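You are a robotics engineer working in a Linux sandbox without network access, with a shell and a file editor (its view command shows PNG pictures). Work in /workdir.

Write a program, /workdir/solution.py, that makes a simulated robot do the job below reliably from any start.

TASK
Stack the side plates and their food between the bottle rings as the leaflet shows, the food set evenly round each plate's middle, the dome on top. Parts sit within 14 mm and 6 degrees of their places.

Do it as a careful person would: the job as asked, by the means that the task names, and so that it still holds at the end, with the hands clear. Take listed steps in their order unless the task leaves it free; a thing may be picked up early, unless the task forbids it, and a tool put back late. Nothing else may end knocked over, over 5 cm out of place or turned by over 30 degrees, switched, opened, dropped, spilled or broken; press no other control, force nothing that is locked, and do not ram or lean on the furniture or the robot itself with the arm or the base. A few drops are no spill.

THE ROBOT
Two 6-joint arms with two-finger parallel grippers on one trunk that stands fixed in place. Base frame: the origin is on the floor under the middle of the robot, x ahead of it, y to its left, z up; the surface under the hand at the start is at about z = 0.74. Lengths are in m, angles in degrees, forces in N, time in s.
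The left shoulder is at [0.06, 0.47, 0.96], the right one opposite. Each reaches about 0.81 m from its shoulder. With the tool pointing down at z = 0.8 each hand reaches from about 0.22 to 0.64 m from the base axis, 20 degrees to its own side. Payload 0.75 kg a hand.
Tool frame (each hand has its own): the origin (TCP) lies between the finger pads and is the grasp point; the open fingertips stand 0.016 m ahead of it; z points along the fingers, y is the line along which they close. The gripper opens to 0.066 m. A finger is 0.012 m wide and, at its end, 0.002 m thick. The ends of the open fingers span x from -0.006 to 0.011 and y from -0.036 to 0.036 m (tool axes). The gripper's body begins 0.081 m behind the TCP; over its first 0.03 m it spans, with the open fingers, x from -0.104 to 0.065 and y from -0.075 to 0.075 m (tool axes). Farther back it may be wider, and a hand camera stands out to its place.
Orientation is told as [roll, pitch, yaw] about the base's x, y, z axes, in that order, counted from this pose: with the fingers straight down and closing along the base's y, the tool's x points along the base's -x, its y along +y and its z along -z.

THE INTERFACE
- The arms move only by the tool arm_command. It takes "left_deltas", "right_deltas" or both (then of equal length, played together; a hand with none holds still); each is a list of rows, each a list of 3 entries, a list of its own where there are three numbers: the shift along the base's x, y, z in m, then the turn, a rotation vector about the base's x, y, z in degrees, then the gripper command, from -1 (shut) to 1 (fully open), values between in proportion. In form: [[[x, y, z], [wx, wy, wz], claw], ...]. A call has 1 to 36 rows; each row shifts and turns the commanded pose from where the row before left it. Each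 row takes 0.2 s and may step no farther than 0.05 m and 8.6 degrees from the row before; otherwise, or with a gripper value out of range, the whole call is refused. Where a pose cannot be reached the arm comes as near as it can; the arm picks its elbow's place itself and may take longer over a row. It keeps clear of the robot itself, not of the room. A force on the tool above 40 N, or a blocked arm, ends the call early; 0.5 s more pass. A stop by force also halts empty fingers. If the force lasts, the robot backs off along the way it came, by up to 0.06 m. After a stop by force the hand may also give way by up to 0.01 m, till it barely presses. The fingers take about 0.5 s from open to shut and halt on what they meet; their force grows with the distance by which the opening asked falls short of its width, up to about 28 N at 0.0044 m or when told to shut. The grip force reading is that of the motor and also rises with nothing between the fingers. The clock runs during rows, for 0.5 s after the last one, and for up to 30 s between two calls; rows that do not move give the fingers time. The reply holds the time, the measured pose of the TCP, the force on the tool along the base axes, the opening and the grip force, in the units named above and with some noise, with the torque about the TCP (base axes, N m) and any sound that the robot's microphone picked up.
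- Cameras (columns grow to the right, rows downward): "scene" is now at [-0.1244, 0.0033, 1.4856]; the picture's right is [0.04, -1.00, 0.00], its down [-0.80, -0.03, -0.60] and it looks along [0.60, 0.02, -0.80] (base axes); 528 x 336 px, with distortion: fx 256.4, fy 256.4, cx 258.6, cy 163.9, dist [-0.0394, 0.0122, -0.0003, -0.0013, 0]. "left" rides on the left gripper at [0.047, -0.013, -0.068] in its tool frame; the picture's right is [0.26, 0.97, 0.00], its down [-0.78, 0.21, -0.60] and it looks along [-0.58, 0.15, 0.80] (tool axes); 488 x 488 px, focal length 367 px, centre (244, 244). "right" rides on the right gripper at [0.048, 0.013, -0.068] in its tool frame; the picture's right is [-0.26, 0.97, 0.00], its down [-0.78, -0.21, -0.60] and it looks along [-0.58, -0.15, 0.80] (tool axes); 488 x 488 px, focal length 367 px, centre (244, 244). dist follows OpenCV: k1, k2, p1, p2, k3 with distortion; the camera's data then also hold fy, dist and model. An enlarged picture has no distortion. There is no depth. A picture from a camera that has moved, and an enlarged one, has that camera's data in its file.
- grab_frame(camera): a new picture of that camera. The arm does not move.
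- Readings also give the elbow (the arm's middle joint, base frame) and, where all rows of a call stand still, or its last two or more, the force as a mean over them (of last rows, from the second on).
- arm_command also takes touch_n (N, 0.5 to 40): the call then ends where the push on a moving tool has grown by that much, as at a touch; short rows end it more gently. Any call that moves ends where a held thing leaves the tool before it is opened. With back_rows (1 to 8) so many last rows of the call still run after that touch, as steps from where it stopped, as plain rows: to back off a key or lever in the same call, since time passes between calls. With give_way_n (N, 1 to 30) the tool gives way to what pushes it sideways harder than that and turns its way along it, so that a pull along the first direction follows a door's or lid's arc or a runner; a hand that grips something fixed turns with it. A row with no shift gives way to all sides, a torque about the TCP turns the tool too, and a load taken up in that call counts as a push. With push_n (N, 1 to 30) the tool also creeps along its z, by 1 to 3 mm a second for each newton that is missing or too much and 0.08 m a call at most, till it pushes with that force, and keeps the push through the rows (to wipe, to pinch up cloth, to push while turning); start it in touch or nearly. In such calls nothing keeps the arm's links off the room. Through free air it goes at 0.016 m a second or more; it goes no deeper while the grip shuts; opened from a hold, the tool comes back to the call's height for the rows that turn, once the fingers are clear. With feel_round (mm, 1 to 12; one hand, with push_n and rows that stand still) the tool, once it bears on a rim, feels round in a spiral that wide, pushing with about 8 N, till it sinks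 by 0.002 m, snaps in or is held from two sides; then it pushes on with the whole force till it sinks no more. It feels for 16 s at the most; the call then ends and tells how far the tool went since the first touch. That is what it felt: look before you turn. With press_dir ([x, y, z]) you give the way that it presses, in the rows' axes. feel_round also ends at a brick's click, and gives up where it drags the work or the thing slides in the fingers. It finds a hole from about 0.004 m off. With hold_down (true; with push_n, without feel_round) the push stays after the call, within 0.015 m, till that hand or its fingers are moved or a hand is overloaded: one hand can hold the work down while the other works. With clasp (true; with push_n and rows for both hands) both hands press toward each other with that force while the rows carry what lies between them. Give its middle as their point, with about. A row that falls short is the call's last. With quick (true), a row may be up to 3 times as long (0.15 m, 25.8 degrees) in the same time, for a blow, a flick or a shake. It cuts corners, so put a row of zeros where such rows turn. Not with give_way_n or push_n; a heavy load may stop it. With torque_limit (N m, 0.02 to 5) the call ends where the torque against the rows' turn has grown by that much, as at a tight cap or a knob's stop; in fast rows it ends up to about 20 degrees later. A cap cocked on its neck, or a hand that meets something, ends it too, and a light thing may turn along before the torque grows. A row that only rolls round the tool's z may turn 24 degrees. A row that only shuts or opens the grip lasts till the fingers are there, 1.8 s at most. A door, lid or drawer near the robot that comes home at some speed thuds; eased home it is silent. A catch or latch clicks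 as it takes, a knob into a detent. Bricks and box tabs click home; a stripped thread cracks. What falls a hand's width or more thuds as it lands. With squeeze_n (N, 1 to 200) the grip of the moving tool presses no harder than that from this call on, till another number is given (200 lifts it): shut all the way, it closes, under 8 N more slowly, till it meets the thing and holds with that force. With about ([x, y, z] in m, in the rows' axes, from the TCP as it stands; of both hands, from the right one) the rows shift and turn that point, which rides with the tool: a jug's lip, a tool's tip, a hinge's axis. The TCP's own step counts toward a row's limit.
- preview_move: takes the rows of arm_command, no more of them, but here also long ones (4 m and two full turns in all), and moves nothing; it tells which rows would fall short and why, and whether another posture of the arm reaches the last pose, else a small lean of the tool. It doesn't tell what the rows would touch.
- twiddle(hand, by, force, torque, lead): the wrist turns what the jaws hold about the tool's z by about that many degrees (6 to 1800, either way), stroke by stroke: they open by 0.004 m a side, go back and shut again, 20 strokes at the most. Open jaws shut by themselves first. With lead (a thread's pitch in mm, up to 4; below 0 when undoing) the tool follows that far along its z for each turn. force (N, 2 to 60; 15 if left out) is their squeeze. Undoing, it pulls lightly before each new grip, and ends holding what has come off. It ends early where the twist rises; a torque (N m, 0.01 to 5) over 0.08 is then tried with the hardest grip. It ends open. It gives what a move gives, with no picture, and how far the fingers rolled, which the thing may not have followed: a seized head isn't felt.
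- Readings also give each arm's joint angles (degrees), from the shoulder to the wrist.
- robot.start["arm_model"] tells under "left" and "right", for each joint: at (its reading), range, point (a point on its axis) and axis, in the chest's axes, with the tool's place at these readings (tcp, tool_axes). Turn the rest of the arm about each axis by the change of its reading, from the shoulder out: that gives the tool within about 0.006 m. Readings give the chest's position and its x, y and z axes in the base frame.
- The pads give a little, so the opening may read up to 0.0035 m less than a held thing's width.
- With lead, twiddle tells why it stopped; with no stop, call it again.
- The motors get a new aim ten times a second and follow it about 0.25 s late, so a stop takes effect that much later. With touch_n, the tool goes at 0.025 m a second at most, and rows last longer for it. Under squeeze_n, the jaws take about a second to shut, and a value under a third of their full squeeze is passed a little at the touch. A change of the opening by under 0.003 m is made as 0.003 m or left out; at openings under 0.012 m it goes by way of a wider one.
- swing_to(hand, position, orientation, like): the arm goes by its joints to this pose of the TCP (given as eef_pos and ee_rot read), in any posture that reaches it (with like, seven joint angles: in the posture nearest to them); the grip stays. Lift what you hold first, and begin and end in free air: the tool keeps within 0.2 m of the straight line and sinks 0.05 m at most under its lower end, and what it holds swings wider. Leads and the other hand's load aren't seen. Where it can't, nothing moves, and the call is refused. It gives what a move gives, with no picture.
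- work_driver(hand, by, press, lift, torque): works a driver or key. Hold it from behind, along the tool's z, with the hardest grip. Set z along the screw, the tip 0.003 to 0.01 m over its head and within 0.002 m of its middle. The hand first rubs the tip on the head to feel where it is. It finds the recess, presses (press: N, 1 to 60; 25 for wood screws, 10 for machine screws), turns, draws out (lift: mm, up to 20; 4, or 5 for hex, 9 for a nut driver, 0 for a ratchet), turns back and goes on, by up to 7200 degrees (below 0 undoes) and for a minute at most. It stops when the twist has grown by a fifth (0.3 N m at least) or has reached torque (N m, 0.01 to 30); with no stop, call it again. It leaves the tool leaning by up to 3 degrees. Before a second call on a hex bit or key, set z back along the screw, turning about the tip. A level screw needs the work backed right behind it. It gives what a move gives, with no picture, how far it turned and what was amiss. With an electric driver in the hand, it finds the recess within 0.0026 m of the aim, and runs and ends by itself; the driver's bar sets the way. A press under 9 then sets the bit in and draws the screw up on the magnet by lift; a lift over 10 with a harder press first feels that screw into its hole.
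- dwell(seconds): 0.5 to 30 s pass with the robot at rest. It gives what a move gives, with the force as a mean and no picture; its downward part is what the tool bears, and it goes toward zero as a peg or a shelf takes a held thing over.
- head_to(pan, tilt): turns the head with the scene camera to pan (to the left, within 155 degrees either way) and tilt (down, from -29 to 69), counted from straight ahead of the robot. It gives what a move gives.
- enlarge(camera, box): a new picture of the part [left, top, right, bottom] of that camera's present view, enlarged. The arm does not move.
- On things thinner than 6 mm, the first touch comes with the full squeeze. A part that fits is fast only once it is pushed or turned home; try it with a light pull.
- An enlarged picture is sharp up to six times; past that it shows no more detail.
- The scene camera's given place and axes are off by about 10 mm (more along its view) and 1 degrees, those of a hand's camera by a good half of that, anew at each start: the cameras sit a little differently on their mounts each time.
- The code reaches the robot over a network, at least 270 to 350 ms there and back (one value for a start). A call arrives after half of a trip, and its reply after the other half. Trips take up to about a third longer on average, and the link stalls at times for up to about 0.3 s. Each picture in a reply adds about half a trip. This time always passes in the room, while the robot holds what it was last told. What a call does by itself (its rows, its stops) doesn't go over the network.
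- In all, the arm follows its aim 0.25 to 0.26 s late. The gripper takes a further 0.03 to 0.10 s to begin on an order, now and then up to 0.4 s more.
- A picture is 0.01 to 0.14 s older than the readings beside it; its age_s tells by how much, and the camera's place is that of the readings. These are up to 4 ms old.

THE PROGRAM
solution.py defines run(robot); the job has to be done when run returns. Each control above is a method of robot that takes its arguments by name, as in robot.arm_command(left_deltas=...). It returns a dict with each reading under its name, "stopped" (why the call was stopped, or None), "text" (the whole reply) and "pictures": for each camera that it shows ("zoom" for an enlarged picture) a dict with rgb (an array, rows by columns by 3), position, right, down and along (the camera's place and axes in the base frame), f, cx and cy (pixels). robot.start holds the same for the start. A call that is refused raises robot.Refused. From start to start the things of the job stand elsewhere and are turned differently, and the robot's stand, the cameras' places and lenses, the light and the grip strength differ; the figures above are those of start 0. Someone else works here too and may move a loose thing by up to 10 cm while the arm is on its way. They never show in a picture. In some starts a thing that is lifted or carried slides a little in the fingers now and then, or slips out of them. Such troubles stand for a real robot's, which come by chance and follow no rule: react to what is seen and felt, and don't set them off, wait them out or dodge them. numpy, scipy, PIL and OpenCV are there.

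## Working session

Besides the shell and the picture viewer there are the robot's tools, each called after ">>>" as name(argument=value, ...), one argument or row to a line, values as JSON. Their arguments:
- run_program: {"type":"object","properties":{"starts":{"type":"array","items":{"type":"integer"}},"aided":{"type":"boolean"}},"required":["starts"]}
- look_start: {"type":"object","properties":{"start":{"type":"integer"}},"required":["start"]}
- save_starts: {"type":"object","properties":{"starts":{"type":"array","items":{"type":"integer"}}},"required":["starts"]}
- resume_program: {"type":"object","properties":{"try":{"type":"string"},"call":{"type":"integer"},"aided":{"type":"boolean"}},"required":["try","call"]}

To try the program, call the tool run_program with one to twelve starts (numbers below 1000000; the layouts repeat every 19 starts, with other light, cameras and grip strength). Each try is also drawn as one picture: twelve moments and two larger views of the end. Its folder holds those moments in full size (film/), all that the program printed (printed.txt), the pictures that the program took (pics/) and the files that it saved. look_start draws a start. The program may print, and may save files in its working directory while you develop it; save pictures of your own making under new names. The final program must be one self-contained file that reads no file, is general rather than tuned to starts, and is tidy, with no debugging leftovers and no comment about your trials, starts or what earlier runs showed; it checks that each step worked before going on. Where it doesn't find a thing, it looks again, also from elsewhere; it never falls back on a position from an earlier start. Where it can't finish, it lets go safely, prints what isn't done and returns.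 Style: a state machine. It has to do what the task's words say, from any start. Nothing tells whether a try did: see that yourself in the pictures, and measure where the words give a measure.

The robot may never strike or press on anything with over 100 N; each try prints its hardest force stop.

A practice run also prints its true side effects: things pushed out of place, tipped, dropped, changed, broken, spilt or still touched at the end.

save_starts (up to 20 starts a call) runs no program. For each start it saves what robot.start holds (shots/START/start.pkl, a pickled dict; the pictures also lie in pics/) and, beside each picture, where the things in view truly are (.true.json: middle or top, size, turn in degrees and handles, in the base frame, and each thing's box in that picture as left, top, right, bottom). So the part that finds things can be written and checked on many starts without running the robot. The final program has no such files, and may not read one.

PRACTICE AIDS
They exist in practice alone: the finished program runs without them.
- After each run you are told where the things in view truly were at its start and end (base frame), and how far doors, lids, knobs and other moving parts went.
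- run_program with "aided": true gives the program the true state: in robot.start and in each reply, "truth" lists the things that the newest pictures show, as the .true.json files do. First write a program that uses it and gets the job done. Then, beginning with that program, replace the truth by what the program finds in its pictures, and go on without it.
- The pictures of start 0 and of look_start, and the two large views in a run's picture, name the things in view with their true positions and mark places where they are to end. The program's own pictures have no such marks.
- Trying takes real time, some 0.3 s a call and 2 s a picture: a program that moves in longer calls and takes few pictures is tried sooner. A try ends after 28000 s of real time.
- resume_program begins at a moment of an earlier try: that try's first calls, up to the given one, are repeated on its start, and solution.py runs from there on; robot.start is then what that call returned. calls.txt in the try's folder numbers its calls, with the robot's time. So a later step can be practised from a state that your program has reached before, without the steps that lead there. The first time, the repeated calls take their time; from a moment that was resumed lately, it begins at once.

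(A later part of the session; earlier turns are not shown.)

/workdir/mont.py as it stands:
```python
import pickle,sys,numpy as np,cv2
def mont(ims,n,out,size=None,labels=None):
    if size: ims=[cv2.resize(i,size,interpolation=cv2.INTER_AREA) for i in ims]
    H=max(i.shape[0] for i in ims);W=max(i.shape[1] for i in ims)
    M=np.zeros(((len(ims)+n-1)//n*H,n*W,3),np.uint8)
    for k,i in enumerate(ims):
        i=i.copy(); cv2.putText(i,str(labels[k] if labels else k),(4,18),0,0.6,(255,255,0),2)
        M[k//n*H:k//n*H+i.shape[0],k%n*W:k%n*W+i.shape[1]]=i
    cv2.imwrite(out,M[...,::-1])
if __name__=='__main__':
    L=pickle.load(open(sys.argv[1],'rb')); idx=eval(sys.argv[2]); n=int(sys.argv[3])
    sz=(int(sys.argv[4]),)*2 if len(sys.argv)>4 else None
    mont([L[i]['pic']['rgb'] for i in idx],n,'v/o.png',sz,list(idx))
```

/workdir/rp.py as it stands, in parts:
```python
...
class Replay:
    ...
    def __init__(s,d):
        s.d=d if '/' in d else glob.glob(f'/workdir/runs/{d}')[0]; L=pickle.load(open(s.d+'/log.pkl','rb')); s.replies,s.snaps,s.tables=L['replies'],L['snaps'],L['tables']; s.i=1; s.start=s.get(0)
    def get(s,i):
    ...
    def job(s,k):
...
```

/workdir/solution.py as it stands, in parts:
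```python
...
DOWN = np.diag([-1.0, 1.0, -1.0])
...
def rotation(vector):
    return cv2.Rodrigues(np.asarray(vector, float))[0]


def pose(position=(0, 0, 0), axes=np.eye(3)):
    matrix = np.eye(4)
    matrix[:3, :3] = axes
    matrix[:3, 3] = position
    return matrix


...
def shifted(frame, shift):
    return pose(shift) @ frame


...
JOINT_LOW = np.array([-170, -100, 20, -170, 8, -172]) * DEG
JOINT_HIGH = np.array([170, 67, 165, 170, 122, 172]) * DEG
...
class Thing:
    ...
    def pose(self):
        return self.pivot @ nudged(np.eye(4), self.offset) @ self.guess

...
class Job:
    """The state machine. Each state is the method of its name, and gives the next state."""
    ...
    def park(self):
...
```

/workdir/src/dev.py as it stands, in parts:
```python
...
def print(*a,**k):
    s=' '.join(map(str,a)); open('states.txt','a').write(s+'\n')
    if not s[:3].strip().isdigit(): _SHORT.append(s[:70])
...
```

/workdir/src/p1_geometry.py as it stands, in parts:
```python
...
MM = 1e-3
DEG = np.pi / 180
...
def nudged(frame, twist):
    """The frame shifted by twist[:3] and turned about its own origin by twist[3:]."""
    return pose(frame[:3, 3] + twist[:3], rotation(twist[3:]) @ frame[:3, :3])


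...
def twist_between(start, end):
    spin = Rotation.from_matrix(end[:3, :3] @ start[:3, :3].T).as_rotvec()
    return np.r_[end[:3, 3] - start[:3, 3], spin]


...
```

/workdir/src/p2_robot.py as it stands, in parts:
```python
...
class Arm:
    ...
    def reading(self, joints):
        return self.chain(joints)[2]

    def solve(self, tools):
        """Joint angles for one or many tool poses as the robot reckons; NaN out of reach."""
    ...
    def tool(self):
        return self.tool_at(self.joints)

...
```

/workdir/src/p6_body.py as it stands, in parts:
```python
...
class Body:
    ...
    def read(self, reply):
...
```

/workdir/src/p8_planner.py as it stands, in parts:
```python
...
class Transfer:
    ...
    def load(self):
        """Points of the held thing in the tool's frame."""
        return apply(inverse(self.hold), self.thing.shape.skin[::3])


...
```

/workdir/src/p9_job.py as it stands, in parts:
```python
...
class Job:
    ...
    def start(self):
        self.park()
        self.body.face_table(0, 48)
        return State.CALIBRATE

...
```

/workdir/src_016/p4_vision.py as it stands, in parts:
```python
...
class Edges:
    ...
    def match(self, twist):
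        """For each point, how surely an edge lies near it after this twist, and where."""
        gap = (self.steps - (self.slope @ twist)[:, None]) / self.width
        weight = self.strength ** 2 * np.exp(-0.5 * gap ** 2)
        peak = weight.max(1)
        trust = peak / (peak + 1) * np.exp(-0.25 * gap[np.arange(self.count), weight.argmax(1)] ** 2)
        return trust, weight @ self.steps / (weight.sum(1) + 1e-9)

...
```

```bash
cd /workdir && sed -n '44,165p' runs/018_start65/states.txt | sed 's/  */ /g; s/ \[[0-9]*s\]//' | cut -c1-150; echo; sed -n '100,130p' runs/018_start71/states.txt | sed 's/  */ /g; s/ \[[0-9]*s\]//' | cut -c1-170
```

```text
 40 c238 check bott(-6 -4 1 y0 t0/0) open 65.7 s0.95 goal-err bott(-5 -4 0 y0 t0/0)
 41 c241 survey n=14
 42 c246 decide left pale blue plate cost 6.3 w4/20 to [37.7 8.5 75. ] tilt 0>0
 43 c246 approach pale(-3 -1 0 y0 t0/0) open 65.9 s0.94
 44 c254 grip pale(-4 -2 0 y0 t0/0) open 4.9 F[-7. 8. 2.]
 45 c260 lift pale(-3 -3 -0 y0 t1/1) open 4.7 F[ 4. -5. -11.]
 46 c263 carry pale(-3 -2 -1 y0 t0/0) open 4.7 F[ 2. -2. 1.]
 47 c267 set_down pale(-2 -2 4 y0 t0/1) open 4.7 goal-err pale(-2 -2 -33 y0 t0/1) F[ 3. -8. -10.]
set_down: something is in the way of the left hand
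 48 c270 recover pale(-3 -2 -1 y0 t2/1) open 4.7
 49 c273 carry pale(-4 -2 -1 y0 t0/0) open 4.7 F[-3. 6. 0.]
 50 c278 set_down pale(-5 -0 14 y0 t0/0) open 4.7 goal-err pale(-4 -2 -20 y0 t0/0) F[ -1. -3. -10.]
set_down: something is in the way of the left hand
 51 c281 recover pale(-3 -2 -0 y0 t1/1) open 4.7
 52 c284 carry pale(-3 -2 -1 y0 t1/1) open 4.7 F[ 1. -1. 1.]
 53 c289 set_down pale(-1 -12 -8 y0 t1/1) open 4.7 goal-err pale(-1 -9 -43 y0 t0/1) F[ 1. -0. -9.]
set_down: something is in the way of the left hand
 54 c292 recover pale(-2 -5 2 y0 t2/0) open 16.7
 55 c295 survey n=14 ?pale(-2 -5 2 y0 t2/0)
 56 c301 decide
 57 c301 inspect pale(-2 -5 2 y0 t2/0) -> pale(-4 -1 -0 y0 t0/0) s0.97
 58 c310 survey n=14
 59 c314 decide right pale blue plate cost 2.9 w4/14 to [ 42.1 -62.5 81.6] tilt 0>0
 60 c314 approach pale(-4 -3 -0 y0 t0/0) open 65.7 s0.96
 61 c322 grip pale(-6 -2 -0 y0 t0/0) open 4.2 F[ -4. -10. 4.]
 62 c328 lift pale(-4 -1 1 y0 t1/1) open 4.2 F[ 4. 13. -10.]
 63 c331 carry pale(-6 -4 -0 y0 t1/0) open 4.2 F[-1. -0. -1.]
 64 c336 set_down pale(-6 -6 1 y0 t0/0) open 16.1 goal-err pale(-6 -4 0 y0 t0/0) F[-1. -0. -6.]
 65 c342 check pale(-6 -3 1 y0 t0/0) open 65.9 s0.89 goal-err pale(-6 -4 0 y0 t0/0)
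 66 c345 survey n=14
 67 c350 decide right brownie cost 0.3 w34/50 to [ 44.4 -62.4 82.5] tilt 0>0
 68 c350 approach brow(-5 -3 -0 y-1 t0/0) open 65.9 s0.90
 69 c358 survey n=14 ?pale(-6 -3 1 y0 t0/0)
 70 c363 decide
 71 c363 inspect pale(-6 -3 1 y0 t0/0) -> pale(-6 -4 0 y0 t0/0) s0.94
 72 c374 survey n=14
 73 c378 decide right brownie cost 0.3 w34/50 to [ 44.4 -62.5 82.5] tilt 0>0
 74 c378 approach brow(-4 -3 -0 y-1 t0/0) open 65.9 s0.90
 75 c385 grip brow(-4 -4 -0 y0 t0/0) open 29.5 F[-1. -1. 1.]
 76 c394 lift brow(-5 -4 -1 y-0 t1/1) open 29.1 F[-1. 0. -7.]
 77 c397 carry brow(-5 -5 0 y-0 t0/1) open 29.1 F[ 4. -1. 1.]
 78 c401 set_down brow(-6 -3 3 y-1 t1/0) open 46.2 goal-err brow(-8 -3 0 y-1 t0/0) F[ 0. -1. -6.]
 79 c408 check brow(-5 -5 0 y-1 t0/0) open 65.9 s0.92 goal-err brow(-8 -3 0 y-1 t0/0)
 80 c411 survey n=14
 81 c416 decide right brownie cost 0.8 w45/61 to [ 39.8 -62.5 82.5] tilt 0>0
 82 c416 approach brow(-4 -4 0 y0 t0/0) open 65.9 s0.86
 83 c424 grip brow(-5 -5 0 y0 t0/0) open 40.5 F[8. 2. 0.]
 84 c431 lift brow(-5 -4 -0 y0 t0/0) open 40.5 F[ 7. 2. -6.]
 85 c434 carry brow(-6 -4 -0 y-0 t1/1) open 40.5 F[-7. 4. 0.]
 86 c438 set_down brow(-5 -4 0 y-0 t0/0) open 57.4 goal-err brow(-5 -3 0 y-0 t0/0) F[-1. -0. -5.]
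 87 c446 check brow(-5 -3 0 y-0 t0/0) open 65.9 s0.83 goal-err brow(-5 -3 0 y-0 t0/0)
 88 c449 survey n=14
 89 c454 decide left bottle ring cost 3.4 w2/18 to [36.1 6.1 77. ] tilt 0>0
 90 c454 approach bott(-2 -0 0 y0 t0/0) open 65.5 s0.92
 91 c466 grip bott(5 -1 1 y-1 t0/0) open 17.9 F[ 9. -2. -4.]
grip: something is in the way of the left hand
 92 c474 recover bott(5 -1 0 y-1 t0/0) open 17.9
 93 c476 survey n=14 ?bott(5 -1 0 y-1 t0/0)
 94 c482 decide
 95 c482 inspect bott(5 -1 0 y-1 t0/0) -> bott(-2 -1 0 y0 t0/0) s0.95
 96 c491 survey n=14
 97 c495 decide left bottle ring cost 3.4 w2/18 to [36.1 6.1 77. ] tilt 0>0
 98 c495 approach bott(-1 -1 0 y1 t0/0) open 65.5 s0.92
 99 c507 grip bott(-5 -2 0 y-0 t0/0) open 17.7 F[ 4. -3. -4.]
grip: something is in the way of the left hand
100 c515 recover bott(-5 -2 0 y-0 t0/0) open 17.7
101 c517 survey n=14
102 c523 decide left bottle ring cost 3.4 w2/18 to [36.1 6.1 77. ] tilt 0>0
103 c523 approach bott(-3 -1 1 y-1 t0/0) open 65.9 s0.90
104 c535 grip bott(-7 13 1 y-2 t0/0) open 0.0 F[ 7. -3. -5.]
grip: the fingers did not close on the bottle ring
105 c545 recover bott(-7 13 1 y-2 t0/0) open 14.1
106 c547 survey n=14 ?bott(-7 13 1 y-2 t0/0)
107 c553 decide
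108 c553 inspect bott(-7 13 1 y-2 t0/0) -> bott(-2 -2 0 y-0 t0/0) s0.93
109 c563 survey n=14
110 c567 decide left bottle ring cost 3.4 w2/18 to [36.1 6.1 77. ] tilt 0>0
111 c567 approach bott(-1 -1 -0 y-0 t0/0) open 65.9 s0.91
112 c579 grip bott(-3 5 -0 y-0 t0/0) open 18.1 F[10. -0. -4.]
grip: something is in the way of the left hand
113 c587 recover bott(-3 5 -0 y-0 t0/0) open 18.1
114 c589 survey n=14 bott(-3 5 -0 y-0 t0/0)
115 c595 decide left bottle ring cost 3.4 w2/18 to [36.1 6.1 77. ] tilt 0>0
116 c595 approach bott(-2 -0 0 y-0 t0/0) open 65.7 s0.93
117 c615 grip bott(3 -3 1 y1 t0/0) open 17.9 F[ 9. -5. -4.]
grip: something is in the way of the left hand
118 c623 recover bott(3 -3 0 y1 t0/0) open 17.9
119 c625 survey n=14 ?bott(3 -3 0 y1 t0/0)
120 c631 decide
121 c631 inspect bott(3 -3 0 y1 t0/0) -> bott(-2 -1 0 y0 t0/0) s0.95
122 c640 survey n=14
123 c644 decide left bottle ring cost 3.4 w2/18 to [36.1 6.1 77. ] tilt 0>0
124 c644 approach bott(-2 -1 0 y0 t0/0) open 65.9 s0.90
125 c656 grip bott(-6 13 0 y-2 t0/0) open 0.0 F[ 8. -5. -4.]
grip: the fingers did not close on the bottle ring
126 c666 recover bott(-6 13 0 y-2 t0/0) open 14.1
127 c668 survey n=14 ?bott(-6 13 0 y-2 t0/0)
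128 c674 decide
129 c674 inspect bott(-6 13 0 y-2 t0/0) -> bott(-3 -1 0 y-0 t0/0) s0.93
130 c682 survey n=14
131 c688 decide left bottle ring cost 3.3 w2/18 to [36.1 6.1 77. ] tilt 0>0
132 c688 approach bott(-2 -1 -0 y-1 t0/0) open 65.7 s0.92
133 c708 grip bott(-3 2 -0 y-1 t0/0) open 0.0 F[ 8. -4. -5.]
grip: the fingers did not close on the bottle ring
134 c727 recover bott(-3 2 -0 y-1 t0/0) open 14.1
135 c729 survey n=14 bott(-3 2 -0 y-1 t0/0)
136 c735 decide left bottle ring cost 3.3 w2/18 to [36.1 6.1 77. ] tilt 0>0
137 c735 approach bott(-30 11 5 y-3 t0/3) open 65.9 s0.92
approach: stopped in row 3 (left hand): the force on the tool passed its limit at 40 N (the readings are from after the stop); the commanded pose is n
138 c737 recover bott(-28 8 -0 y-2 t0/0) open 65.9
139 c739 survey n=14 ?bott(-28 8 -0 y-2 t0/0)
140 c746 decide
141 c746 inspect bott(-28 8 -0 y-2 t0/0) -> bott(-2 -1 0 y-1 t0/0) s0.93
142 c754 survey n=14
143 c758 decide left bottle ring cost 3.4 w2/18 to [36.1 6.1 77. ] tilt 0>0
144 c758 approach bott(-1 -1 -0 y-0 t0/0) open 65.9 s0.89
145 c765 grip bott(-1 -3 -0 y-0 t0/0) open 1.7 F[ 2. 0. -0.]
146 c771 lift bott(-1 -1 0 y-0 t0/0) open 1.7 F[ 0. 0. -7.]
147 c774 carry bott(-3 -2 -0 y0 t0/1) open 1.7 F[-6. 7. 1.]
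148 c777 set_down bott(-3 -2 -1 y0 t0/0) open 13.9 goal-err bott(-3 -2 0 y0 t0/0) F[-1. -0. -6.]
149 c782 check bott(-3 -2 0 y0 t0/0) open 65.5 s0.92 goal-err bott(-3 -2 0 y0 t0/0)
150 c785 survey n=14

 96 c479 check bott(4 2 1 y-1 t0/0) open 65.5 s0.95 goal-err bott(4 2 0 y0 t0/0)
 97 c482 survey n=14
 98 c487 decide right patterned plate cost 6.2 w4/20 to [36.1 13.3 75. ] tilt 0>0
 99 c487 approach patt(5 -3 -0 y0 t0/0) open 65.5 s0.74
100 c495 grip patt(-2 -6 -0 y0 t0/0) open 3.9 F[-7. -3. 6.]
101 c502 lift patt(2 -5 5 y0 t4/1) open 3.9 F[ 7. 4. -10.]
102 c505 carry patt(3 0 -1 y0 t3/3) open 3.9 F[ 2. 4. -1.]
103 c510 set_down patt(5 1 3 y0 t1/0) open 16.1 goal-err patt(3 -2 0 y0 t0/0) F[ 4. 11. -5.]
104 c518 check patt(3 -1 0 y0 t0/0) open 65.8 s0.90 goal-err patt(3 -2 0 y0 t0/0)
105 c521 survey n=14
106 c526 decide left patterned plate cost 1.6 w4/20 to [52.8 40.3 88.2] tilt 0>0
107 c526 approach patt(2 -0 0 y0 t0/0) open 65.5 s0.84
108 c538 grip patt(-7 10 0 y0 t0/0) open 19.3 F[ 2. -1. 1.]
grip: stopped in row 12 (left hand): the force on the tool passed its limit at 43 N (the readings are from after the stop); the commanded pose is now the measured one
109 c545 recover patt(-8 11 0 y0 t0/0) open 18.2
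110 c547 survey n=14 patt(-8 11 0 y0 t0/0)
survey: stopped in row 3 (left hand): the force on the tool passed its limit at 48 N (the readings are from after the stop); the commanded pose is now the measured one
111 c548 recover
112 c548 survey n=14 patt(-7 9 0 y0 t0/0)
113 c555 decide left patterned plate cost 1.6 w4/20 to [52.8 40.3 88.2] tilt 0>0
114 c555 approach patt(3 0 0 y0 t0/0) open 66.0 s0.78
115 c566 grip patt(3 -2 -1 y0 t0/1) open 4.8 F[-1. -3. 6.]
116 c570 lift patt(3 -1 -0 y0 t1/0) open 4.8 F[ 3. -9. -10.]
117 c573 carry patt(3 -0 1 y0 t1/1) open 4.8 F[11. -6. -4.]
118 c577 set_down patt(7 -2 2 y0 t1/0) open 17.3 goal-err patt(6 -4 0 y0 t0/0) F[ 0. -0. -6.]
119 c583 check patt(5 2 1 y0 t0/0) open 66.0 s0.71 goal-err patt(6 -4 0 y0 t0/0)
120 c586 survey n=14
121 c591 decide right pepper cost 4.3 w27/43 to [29.7 7.7 75.1] tilt 0>0
122 c591 approach pepp(2 -2 -0 y0 t0/5) open 65.8 s0.77
123 c599 grip pepp(2 -3 -0 y0 t0/5) open 26.7 F[4. 6. 1.]
124 c604 lift pepp(1 -1 -0 y-0 t1/5) open 26.7 F[ 1. 2. -5.]
```

```bash
cd /workdir && cat sv.py; cat t_d.py; cat lib.py
```

```text
"sv.py run k1,k2..: replay states and draw the close views with the resulting belief"
from rp import *
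def capture(j):
    got=[]; f=j.close_views
    def g(*a,**k): v=f(*a,**k); got.append(v); return v
    j.close_views=g; return got
def crop(view,things,t,size=440,pad=1.5,mask=True):
    p=view.project(t.skin()[::9]); c=(p.min(0)+p.max(0))/2; h=max((p.max(0)-p.min(0)).max()*pad/2,30); h=min(h,260)
    H,W=view.clear.shape; c=np.clip(c,np.minimum(h,[W/2,H/2]),np.maximum([W-h,H-h],[W/2,H/2]))
    k=size/(2*h); im=draw(view,things,k,mask); x,y=((c-h)*k).astype(int).clip(0)
    return np.ascontiguousarray(im[y:y+size,x:x+size])
def main():
  ims=[];lab=[]
  for spec in sys.argv[1:]:
    d,ks=spec.split(':'); r=Replay(d)
    for k in eval('['+ks+']'):
        j=r.job(k); got=capture(j); t=j.move.thing; n=r.snaps[k]['state']
        try: getattr(j,n)()
        except Mishap as e:
            print(k,e)
            if j.holding: t.place(j.move.arm.tool@inverse(j.move.hold))
        print(k,n,t.shape.name,r.err(t),[np.round(agreement([v],t),2) for v in got[-1]])
        for v in got[-1]: ims.append(crop(v,[t],t)); lab.append(f'{k} {n}')
  mont(ims,4,'v/o.png',None,lab)
_R={}
def case(c):
    "(replay, job after the state, last close views, thing) of a logged state"
    d,k=c[:2]
    if d not in _R: _R[d]=Replay(d)
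    r=_R[d]; j=r.job(k+1); t=j.move.thing
    i=max(i for i in range(r.i) if r.replies[i]['call']=='grab_frame')
    j.body.read(next(q for q in r.replies[:i][::-1] if 'left_width' in q)); r.i=i
    return r,j,j.close_views(t.pose),t
def cases(name,states=('approach','check')):
    return [c for c in pickle.load(open('/workdir/cases.pkl','rb')) if name in c[3] and c[2] in states]
if __name__=='__main__': main()
from rp import *
for d,k in (('016_start45',36),('016_start46',36)):
    R=Replay(d); j=R.job(k); t=[t for t in j.scene.things if is_toppled(t)][0]
    if (t.pose@APPLE.twin-t.pose)[2,2]>.15: t.place(t.pose@APPLE.twin)
    print(d,t.pose.round(3),j.site,t.skin()[:,2].min(),tilt(t.pose)/DEG)
    P=pinches(t); print([( '%.0f'%(w/MM),'%.1f'%c, ((t.pose@h@[0,0,.016,1])[2]/MM).round(1)) for h,w,c in P[::18]])
    t0=time.time(); print(j.decide(),time.time()-t0); m=j.move
    if m: print(m.arm.name,m.thing.shape.name,m.cost,m.width,m.opening,'\n',m.start@m.hold,'\n',m.goal@m.hold,'\n',m.goal,tilt(m.goal)/DEG)
"dev loader: the program's parts as one namespace, plus drawing and log helpers"
import glob,pickle,json,os,sys,time
for _f in sorted(glob.glob('/workdir/src/p*.py')): exec(compile(open(_f).read(),_f,'exec'))
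from mont import mont
np.set_printoptions(precision=4,suppress=True,linewidth=190)
NAMES={'navy':NAVY,'pale blue':BLUE,'patterned':PATTERNED,'ring':RING,'dome':DOME,'apple':APPLE,'brownie':BROWNIE,'pepper':PEPPER,'board':BOARD}
def shape_of(name):
    for k,v in NAMES.items():
        if k in name: return v
def true_things(truth):
    return [Thing(shape_of(t['name']),pose(t['centre'],rotation(Z*t['yaw']*DEG))) for t in truth if shape_of(t['name'])]
def full_truth(s):
    T={}
    for c in('scene','left','right'):
        for t in json.load(open(f'/workdir/shots/{s%19}/pics/000_{c}.true.json'))['things']: T[(t['name'],tuple(t['centre']))]=t
    return list(T.values())
def joints_of(arm,read):
    R=Rotation.from_euler('xyz',read[arm.name+'_ee_rot'],degrees=True).as_matrix()@DOWN
    return arm.solve(pose(read[arm.name+'_eef_pos'],R))
def hand_view(arm,l):
    arm.joints=joints_of(arm,l['read']); arm.opening=l['read'][arm.name+'_width']
    v=View(l['pic'],arm,arm.joints)
    for b in arm.blocks()[4:8]: v.cover(v.clear,b,0,12)
    return v
def draw(view,things,k=1,mask=True):
    im=view.rgb.copy()
    if mask: im[view.clear==0]=im[view.clear==0]*.6+[50,0,50]
    im=cv2.resize(im.clip(0,255).astype(np.uint8),None,fx=k,fy=k,interpolation=cv2.INTER_CUBIC)
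    for t in things:
        if view.depth(t.centre)<.02: continue
        for cue,P,N in outline(view,t.shape,t.pose):
            for u,n in zip((view.project(P)+.5)*k-.5,N):
                if np.abs(u).max()<5000: cv2.line(im,tuple((u*16).astype(int)),tuple(((u+n*2)*16).astype(int)),(0,255,0),max(1,int(k*.6)),cv2.LINE_AA,4)
    return im
```

```bash
cd /workdir && cat > t_tr.py <<'EOF'
"t_tr.py RUN side c0 c1: commanded against measured joints"
from rp import *
np.set_printoptions(precision=1,suppress=True,linewidth=220)
R=Replay(sys.argv[1]); side=sys.argv[2]; c0,c1=map(int,sys.argv[3:5])
k=max(i for i,s in enumerate(R.snaps) if s['call']<=c0+1); j=R.job(k); a=next(a for a in j.body.arms if a.name==side); aim=a.aim
for i in range(R.snaps[k]['call'],c1+1):
    r=R.replies[i]
    if r['call']=='swing_to': print(i,'swing')
    if r['call']!='arm_command' or side+'_deltas' not in r['kw']: continue
    rows=r['kw'][side+'_deltas']
    for s,w,c in rows: aim=nudged(aim,np.r_[s,np.array(w)*DEG])
    j.body.read(r); q=a.solve(aim)
    print(i,'n%d'%len(rows),'q',a.joints/DEG,'cmd-q',(q-a.joints)/DEG,'d',twist_between(a.reading(a.joints),aim)[:3]/MM,'p',(a.tool[:3,3]/MM).round(),'F',np.array(r[side+'_ft_force']).round(),(r['stopped'] or '')[:30])
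    if r['stopped']: aim=a.reading(a.joints)
EOF
python3 t_tr.py 018_start65 left 254 272; python3 t_tr.py 018_start65 left 454 476; python3 t_tr.py 018_start71 left 526 549
```

```text
255 n2 q [-49.5  39.5  84.9  30.6  40.3  22. ] cmd-q [-0.2 -2.2 -0.4 -0.2 -0.3  0.2] d [ 4.1 -8.3 23.4] p [468. 105. 805.] F [ 3. -2. -5.] 
256 n4 q [-48.8  40.7  85.   30.7  38.2  22.1] cmd-q [ 0.5 -0.6 -0.8 -0.2 -0.1  0.7] d [ 7.3 -2.  10.3] p [473. 107. 794.] F [-7.  6.  3.] 
257 n2 q [-48.6  41.1  84.8  30.9  38.2  22.2] cmd-q [ 0.5 -0.6 -0.9 -0.4  0.2  1. ] d [ 7.4 -1.7 10.7] p [474. 108. 791.] F [-7.  6.  3.] 
258 n8 q [-47.3  46.3  81.5  31.8  36.3  22.1] cmd-q [ 0.5 -0.5 -1.1 -0.6 -0.   1.2] d [ 7.9 -3.2 10.3] p [489. 109. 761.] F [-8.  8.  3.] 
259 n2 q [-47.2  46.4  81.3  31.5  36.1  22.9] cmd-q [ 0.3 -0.5 -1.1 -0.7  0.1  0.7] d [ 6.5 -4.  10.2] p [489. 108. 760.] F [-8.  8.  3.] 
260 n2 q [-47.2  46.6  81.   31.3  36.4  23.3] cmd-q [ 0.3 -0.7 -0.7 -0.5 -0.3  0.3] d [ 6.  -3.7 10.2] p [490. 108. 760.] F [-7.  8.  2.] 
261 n7 q [-47.1  44.1  81.   28.1  39.3  26.7] cmd-q [ 0.2 -2.8 -0.9  0.5  0.3 -0.2] d [10.9 -7.2 32.8] p [487. 110. 780.] F [  4.  -5. -11.] 
264 n20 q [-72.2  33.8  96.8  34.8  48.4 -13.2] cmd-q [-0.3 -2.3 -0.2  0.5  0.1 -0.5] d [ 1.1 -7.7 20.1] p [288.  63. 801.] F [  5. -11. -10.] 
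265 n3 q [-72.3  34.   97.1  34.8  48.4 -13.3] cmd-q [-0.2 -0.8 -0.1  0.4 -0.2  0.1] d [ 0.3 -3.9  7. ] p [286.  64. 798.] F [ 2. -2.  1.] 
268 n3 q [-72.3  34.9  97.6  35.1  46.6 -13.5] cmd-q [ 0.  -0.9  0.2  0.8 -0.4 -0.5] d [ 2.2 -2.9  7.1] p [285.  64. 789.] F [ 1. -2.  2.] 
269 n6 q [-72.3  35.6  97.6  35.5  46.1 -13.7] cmd-q [ 0.3  1.3  0.4  2.4 -2.6 -2.8] d [  4.3  -1.9 -10.8] p [285.  64. 783.] F [ 0. -0.  1.] 
270 n2 q [-72.3  34.3  97.6  34.8  47.7 -12.5] cmd-q [ 0.2 -0.2  0.1  1.4 -1.8 -1.5] d [ 4.2 -6.   2.5] p [284.  67. 794.] F [  3.  -8. -10.] 
271 n3 q [-72.3  31.4  97.4  32.8  50.9  -9.4] cmd-q [ 0.2 -0.5  0.   2.  -2.3 -2.1] d [ 6.  -8.7  5.6] p [283.  69. 816.] F [ -0.  -1. -10.] 
455 n21 q [-11.6  16.  101.2   2.   59.7 -27.5] cmd-q [  0.1   4.5   3.5  -0.5 -10.   -0. ] d [  5.7  -2.8 -47.2] p [469. 393. 896.] F [-7.  0.  0.] 
456 n12 q [-11.4  22.7 102.2   1.8  59.  -26.9] cmd-q [-0.   5.4  2.2 -0.2 -9.2  0.1] d [  3.4  -1.9 -48.5] p [455. 396. 844.] F [-4.  0.  2.] 
457 n6 q [-11.3  22.8 101.4   2.   58.7 -26.4] cmd-q [-0.2  5.4  1.7 -0.1 -9.  -0.4] d [  5.8  -3.8 -47.3] p [460. 396. 846.] F [-6.  1.  2.] 
458 n6 q [-11.4  22.9 100.7   2.1  58.9 -27. ] cmd-q [-0.5  5.3  1.9 -0.1 -9.2 -0.6] d [  5.4  -5.9 -47.6] p [464. 395. 848.] F [-8.  2.  1.] 
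459 n6 q [-11.6  23.  100.6   2.1  58.7 -26.7] cmd-q [-0.5  5.2  2.6 -0.1 -9.  -0.4] d [  0.5  -4.8 -49.4] p [465. 393. 848.] F [ 3. -0.  3.] 
460 n6 q [-11.6  23.  101.1   2.1  58.8 -26.8] cmd-q [-0.1  5.3  2.6 -0.1 -9.1 -0.6] d [  1.3  -1.9 -49.3] p [461. 394. 846.] F [ 2. -1.  2.] 
467 n2 q [-11.6  23.  101.2   2.1  59.  -26.8] cmd-q [-0.1  5.2  2.4 -0.1 -9.2 -0.6] d [  2.6  -2.5 -48.6] p [460. 395. 845.] F [-0.  0.  2.] 
468 n8 q [-11.5  24.1 102.2   2.3  56.4 -27.4] cmd-q [-0.1  5.8  1.9 -0.2 -8.9 -0.7] d [  2.   -2.5 -50.2] p [460. 395. 833.] F [ 2. -1.  2.] 
469 n5 q [-11.5  24.1 101.8   2.1  56.4 -27.6] cmd-q [-0.2  5.8  1.3 -0.2 -9.  -0.5] d [  6.9  -4.  -47.6] p [463. 394. 835.] F [-8.  2.  3.] 
470 n6 q [-11.5  24.3 101.2   2.1  56.6 -27.1] cmd-q [-0.3  5.5  1.7 -0.1 -9.1 -0.5] d [  5.1  -4.6 -47.7] p [466. 394. 836.] F [-4.  1.  2.] 
471 n6 q [-11.5  24.4 101.5   2.1  56.4 -27.4] cmd-q [-0.5  5.5  2.3 -0.  -9.  -0.9] d [  0.2  -4.8 -49.6] p [464. 394. 834.] F [1. 0. 3.] 
472 n6 q [-11.6  24.4 101.8   2.3  56.8 -27.7] cmd-q [-0.6  5.4  2.1 -0.1 -9.3 -0.6] d [  2.2  -6.  -48.5] p [461. 395. 833.] F [-2.  1.  3.] 
473 n10 q [-11.6  26.8 103.7   2.1  51.5 -27.4] cmd-q [-0.5  7.2  1.1 -0.1 -9.2 -0.2] d [  0.4  -5.2 -56.4] p [460. 394. 807.] F [-3.  2. 14.] 
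474 n2 q [-11.6  25.9 104.2   2.1  56.4 -27.2] cmd-q [-0.6  5.   1.6 -0.1 -8.7 -0.3] d [  3.4  -6.1 -42.7] p [443. 398. 814.] F [ 9. -2. -4.] 
475 n2 q [-11.6  25.8 104.3   2.1  56.4 -27.1] cmd-q [-0.6  5.   1.5 -0.1 -8.7 -0.4] d [  3.6  -6.  -42.8] p [443. 398. 814.] F [ 8. -2. -6.] 
476 n11 q [-11.6  21.4  98.9   2.1  70.1 -27. ] cmd-q [-0.6  3.4  2.8 -0.2 -9.1 -0.2] d [  6.1  -6.4 -39.1] p [440. 398. 871.] F [-1.  1. -5.] 
527 n26 q [-74.2  29.8 102.9  33.8  55.7 -24.8] cmd-q [-1.6  1.4 -2.   1.5 -0.7 -0.6] d [ -4.4 -17.8  -1.5] p [257. 104. 807.] F [-1.  8.  5.] 
528 n4 q [-74.2  29.8 102.9  33.8  55.6 -24.7] cmd-q [-2.9  2.1 -2.7  3.  -1.5 -0.7] d [ -9.2 -28.2  -2.9] p [257. 104. 807.] F [-0.  7.  4.] 
529 n4 q [-74.2  29.8 102.8  33.8  55.7 -24.7] cmd-q [-4.2  2.8 -3.3  4.6 -2.4 -0.8] d [-14.5 -38.4  -4.2] p [257. 104. 807.] F [-0.  7.  3.] 
530 n4 q [-74.2  29.8 102.8  33.8  55.7 -24.7] cmd-q [-5.4  3.4 -3.9  5.6 -3.3 -1. ] d [-21.6 -48.1  -6.2] p [257. 104. 807.] F [0. 7. 3.] 
531 n3 q [-74.3  30.4 102.4  34.   54.8 -25. ] cmd-q [-5.4  3.5 -4.   5.4 -3.3 -0.8] d [-22.8 -48.7  -6.8] p [258.  99. 804.] F [0. 2. 3.] 
532 n3 q [-74.2  30.5 102.3  33.7  54.7 -24.6] cmd-q [-5.6  3.5 -4.1  5.7 -3.2 -0.7] d [-22.6 -49.4  -6. ] p [258.  99. 803.] F [-0.  7.  3.] 
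539 n2 q [-74.2  30.5 102.3  33.9  54.6 -24.6] cmd-q [-5.5  3.5 -4.   5.6 -3.1 -0.7] d [-23.  -48.7  -6.2] p [258.  98. 803.] F [0. 2. 2.] 
540 n4 q [-73.7  30.8 102.6  33.3  53.7 -24.7] cmd-q [-5.4  4.3 -2.5  7.7 -5.  -1.5] d [-20.4 -43.6 -17.1] p [259. 100. 799.] F [-0. -1.  4.] 
541 n4 q [-73.6  31.  102.6  32.9  53.7 -24.7] cmd-q [-5.5  4.9 -1.5  8.  -5.9 -2. ] d [-22.8 -38.1 -26.3] p [259. 101. 797.] F [-0.  2.  3.] 
542 n5 q [-72.5  31.2 102.7  30.5  55.6 -25. ] cmd-q [-6.5  5.  -0.5 10.4 -7.7 -2.2] d [-24.8 -41.5 -29.4] p [259. 113. 794.] F [-1.  2.  2.] 
543 n8 q [-70.6  31.2 103.3  28.1  57.  -25.8] cmd-q [-8.5  5.1 -0.1 12.9 -9.2 -1.7] d [-29.7 -50.8 -29.6] p [262. 128. 791.] F [ 2. -3.  1.] 
544 n10 q [-69.6  31.4 103.3  27.2  58.4 -25.2] cmd-q [ -9.4   4.8   0.3  13.8 -10.5  -1.2] d [-32.8 -56.9 -29.6] p [264. 137. 790.] F [-2.  3.  3.] 
545 n13 q [-66.5  32.9 103.7  29.   57.4 -25.5] cmd-q [-10.5   7.7   0.3  14.7 -13.9  -3.2] d [-42.6 -63.8 -53.5] p [285. 152. 779.] F [ 2. -1.  1.] stopped in row 12 (left hand):
546 n2 q [-66.5  32.9 103.7  28.5  57.9 -25.5] cmd-q [ 0.   0.  -0.   0.5 -0.5  0. ] d [ 1.6 -1.4 -0.2] p [284. 153. 780.] F [ 0. -3.  2.] 
547 n11 q [-67.4  33.1 103.6  30.4  57.3 -25.7] cmd-q [-5.6 -1.5 -3.3 -0.4  4.4  0.7] d [-26.8 -31.5  24.9] p [284. 149. 779.] F [ 1.  6. 17.] 
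548 n29 q [-67.7  32.9 104.1  31.4  56.8 -25.9] cmd-q [ 36.1 -46.1 -16.1 -23.5  48.6  -3. ] d [ 22.6 202.4 363.4] p [284. 149. 779.] F [-2.  4.  1.] stopped in row 3 (left hand): 
549 n28 q [-68.6  33.2 104.1  33.3  56.8 -26. ] cmd-q [ 36.9 -46.4 -16.1 -25.4  48.7  -2.8] d [ 22.6 205.6 363.4] p [284. 146. 779.] F [-0.  4. 17.] 
```

```bash
cd /workdir && python3 - <<'EOF'
from rp import *
import re
for d,cs in (('018_start65',[264,268,269,270]),('018_start71',[527,528,544,545,547,548,549,550])):
    R=Replay(d)
    for c in cs:
        t=R.replies[c]['text']; L=[l for l in t.split('\n') if not re.match(r'(left|right)_|time|chest|head|truth',l)]
        print(d,c,R.replies[c]['call'],' / '.join(L)[:700]); 
print([k for k in R.replies[528]])
EOF
```

```text
018_start65 264 arm_command left joints allow a turn about the tool's z of: [190.0, -160.0]
018_start65 268 arm_command left joints allow a turn about the tool's z of: [70.0, -160.0]
018_start65 269 arm_command left hand out of reach, approached as far as the arm can: row 2 (row 2: the arm would meet the robot's body; short by 0.004 m and 0.0 degrees) / left joints allow a turn about the tool's z of: [0.0, -150.0]
018_start65 270 arm_command left joints allow a turn about the tool's z of: [180.0, -160.0]
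018_start71 527 arm_command left hand out of reach, approached as far as the arm can: row 23 (row 23: the arm would meet the robot's body; short by 0.004 m and 1.0 degrees) / left joints allow a turn about the tool's z of: [200.0, -150.0]
018_start71 528 arm_command left hand out of reach, approached as far as the arm can: row 2 (row 2: the arm would meet the robot's body; short by 0.006 m and 1.0 degrees) / left joints allow a turn about the tool's z of: [200.0, -150.0]
018_start71 544 arm_command left hand out of reach, approached as far as the arm can: row 8 (row 8: the arm would meet the robot's body; short by 0.004 m and 2.0 degrees) / left joints allow a turn about the tool's z of: [10.0, -140.0]
018_start71 545 arm_command left joints allow a turn about the tool's z of: [70.0, -150.0] / stops so far: 1, the hardest at 43 N / stopped in row 12 (left hand): the force on the tool passed its limit at 43 N (the readings are from after the stop); the commanded pose is now the measured one
018_start71 547 arm_command left hand out of reach, approached as far as the arm can: row 1 (row 1: the arm would meet the robot's body; short by 0.015 m and 3.0 degrees) / left joints allow a turn about the tool's z of: [0.0, -130.0] / stops so far: 1, the hardest at 43 N
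018_start71 548 arm_command left joints allow a turn about the tool's z of: [60.0, -150.0] / stops so far: 2, the hardest at 48 N / stopped in row 3 (left hand): the force on the tool passed its limit at 48 N (the readings are from after the stop); the commanded pose is now the measured one
018_start71 549 arm_command left hand out of reach, approached as far as the arm can: row 1 (row 1: the arm would meet the robot's body; short by 0.021 m and 5.0 degrees) / left joints allow a turn about the tool's z of: [0.0, -150.0] / stops so far: 2, the hardest at 48 N
018_start71 550 swing_to stops so far: 2, the hardest at 48 N
['stopped', 'text', 'time', 'left_eef_pos', 'left_ee_rot', 'left_ft_force', 'left_moment', 'left_width', 'left_gripper_force', 'left_joint angles', 'left_elbow', 'left hand out of reach, approached as far as the arm can', 'right_eef_pos', 'right_ee_rot', 'right_ft_force', 'right_moment', 'right_width', 'right_gripper_force', 'right_joint angles', 'right_elbow', "left joints allow a turn about the tool's z of", 'chest position', 'chest axes', 'head pan, tilt', 'truth', 'call', 'kw', 'pictures']
```

View /workdir/runs/018_start71/film.png

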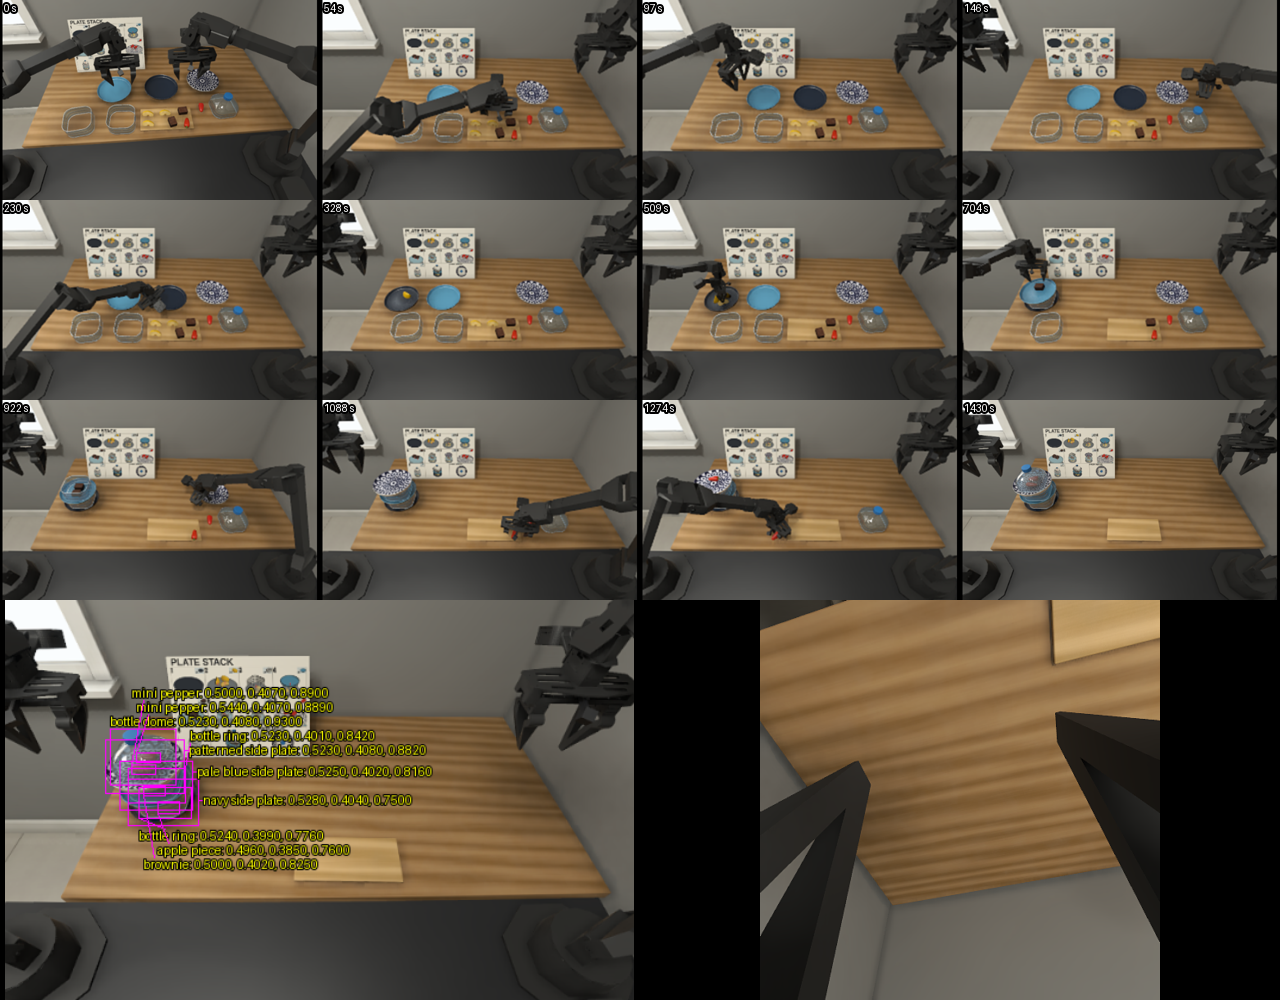

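```bash
cd /workdir; python3 - <<'EOF'
from rp import *
import re,collections
for d in sorted(glob.glob('runs/01[2-8]_*')):
    if not os.path.exists(d+'/log.pkl'): continue
    L=pickle.load(open(d+'/log.pkl','rb'))['replies']
    h=[(i,k[:1],re.sub(r'row \d+:? ?','',str(v))[:70]) for i,r in enumerate(L) for k,v in r.items() if 'out of reach' in k]
    if h: print(d[5:],len(h),h[:2])
print(pickle.load(open('shots/0/start.pkl','rb')).keys())
EOF
```

```text
018_start65 5 [(269, 'l', "(the arm would meet the robot's body; short by 0.004 m and 0.0 degrees"), (280, 'l', "(the arm would meet the robot's body; short by 0.006 m and 0.0 degrees")]
018_start71 11 [(527, 'l', "(the arm would meet the robot's body; short by 0.004 m and 1.0 degrees"), (528, 'l', "(the arm would meet the robot's body; short by 0.006 m and 1.0 degrees")]
dict_keys(['stopped', 'text', 'time', 'left_eef_pos', 'left_ee_rot', 'left_ft_force', 'left_moment', 'left_width', 'left_gripper_force', 'left_joint angles', 'left_elbow', 'right_eef_pos', 'right_ee_rot', 'right_ft_force', 'right_moment', 'right_width', 'right_gripper_force', 'right_joint angles', 'right_elbow', 'chest position', 'chest axes', 'head pan, tilt', 'pictures', 'arm_model'])
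```

```bash
cd /workdir && cat > exp_trunk.py <<'EOF'

import pickle
def run(robot):
    j=Job(robot); j.park(); b=j.body; rng=np.random.default_rng(1); out=[]
    while len(out)<260:
        a=b.arms[len(out)%2]
        axes=rotation(np.r_[rng.uniform(-40,40,2),0]*DEG)@rotation(rng.uniform(-np.pi,np.pi)*Z)@DOWN
        p=pose([.42,rng.uniform(-.1,.8)*a.side,rng.uniform(.755,.9) if rng.random()<.8 else rng.uniform(.9,1.15)],axes)
        L=np.array([shifted(p,-X*.01*k) for k in range(34)]); q=a.solve(L); ok=((q>JOINT_LOW)&(q<JOINT_HIGH)).all(1)
        if not ok[:22].all(): continue
        n=np.argmin(np.r_[ok,False])
        dq=q[0]-a.joints
        if abs(dq[5])>120*DEG: continue
        P=[a.reading(a.joints+s*dq) for s in (.5,1)]; rows=[]; aim=a.aim
        for t in P+list(L[1:n]):
            tw=twist_between(aim,t); rows.append([tw[:3].tolist(),(tw[3:]/DEG).tolist(),1]); aim=t
        r=robot.preview_move(**{a.name+'_deltas':rows})
        out.append((a.name,L[:n],r['text']))
    pickle.dump(out,open('trunk.pkl','wb'))
    for o in out[:3]: print(o[2][:600])
EOF
(cat src/p*.py exp_trunk.py) > solution.py
```

```text
(no output)
```

>>> run_program(
  starts=[4],
  aided=true,
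)

```text
start 4: the program ran to its end; ended at 113 s after 264 calls; force stops 0; side effects: none; picture: runs/019_start4/film.png
truly, at the start (base frame, m): navy side plate middle [0.591, 0.033, 0.75], turned -71.0 degrees; pale blue side plate middle [0.592, 0.299, 0.75], turned -77.0 degrees; patterned side plate middle [0.589, -0.245, 0.75], turned 77.0 degrees; bottle ring middle [0.385, 0.44, 0.77], turned -87.0 degrees; bottle ring middle [0.378, 0.214, 0.77], turned -89.0 degrees; bottle dome middle [0.379, -0.262, 0.792], turned -85.0 degrees; apple piece middle [0.412, 0.085, 0.764], turned -95.0 degrees; apple piece middle [0.356, 0.085, 0.764], turned -95.0 degrees; apple piece middle [0.414, 0.0, 0.764], turned -90.0 degrees; brownie middle [0.307, 0.007, 0.759], turned 91.0 degrees; brownie middle [0.415, -0.09, 0.763], turned -85.0 degrees; mini pepper middle [0.354, -0.065, 0.761], turned 4.0 degrees; mini pepper middle [0.354, -0.113, 0.761], turned 6.0 degrees; snack board middle [0.383, -0.005, 0.745], turned -90.0 degrees; stacking leaflet middle [0.851, 0.365, 0.873], turned -92.0 degrees
truly, at the end (base frame, m): navy side plate middle [0.591, 0.033, 0.75], turned -71.0 degrees; pale blue side plate middle [0.592, 0.299, 0.75], turned -77.0 degrees; patterned side plate middle [0.589, -0.245, 0.75], turned 77.0 degrees; bottle ring middle [0.385, 0.44, 0.77], turned -87.0 degrees; bottle ring middle [0.378, 0.214, 0.77], turned -89.0 degrees; bottle dome middle [0.379, -0.262, 0.792], turned -85.0 degrees; apple piece middle [0.412, 0.085, 0.764], turned -95.0 degrees; apple piece middle [0.356, 0.085, 0.764], turned -95.0 degrees; apple piece middle [0.414, 0.0, 0.764], turned -90.0 degrees; brownie middle [0.307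, 0.007, 0.759], turned 91.0 degrees; brownie middle [0.415, -0.09, 0.763], turned -85.0 degrees; mini pepper middle [0.354, -0.065, 0.761], turned 4.0 degrees; mini pepper middle [0.354, -0.113, 0.761], turned 6.0 degrees
left hand would fall short: row 23, 24, 25, 26, 27, 28, 29, 30, 31, 32, 33, 34, 35 (row 23: the arm would meet the robot's body; short by 0.008 m and 0.0 degrees; no clear posture reaches the last pose from here)
every row is in reach
every row is in reach
```

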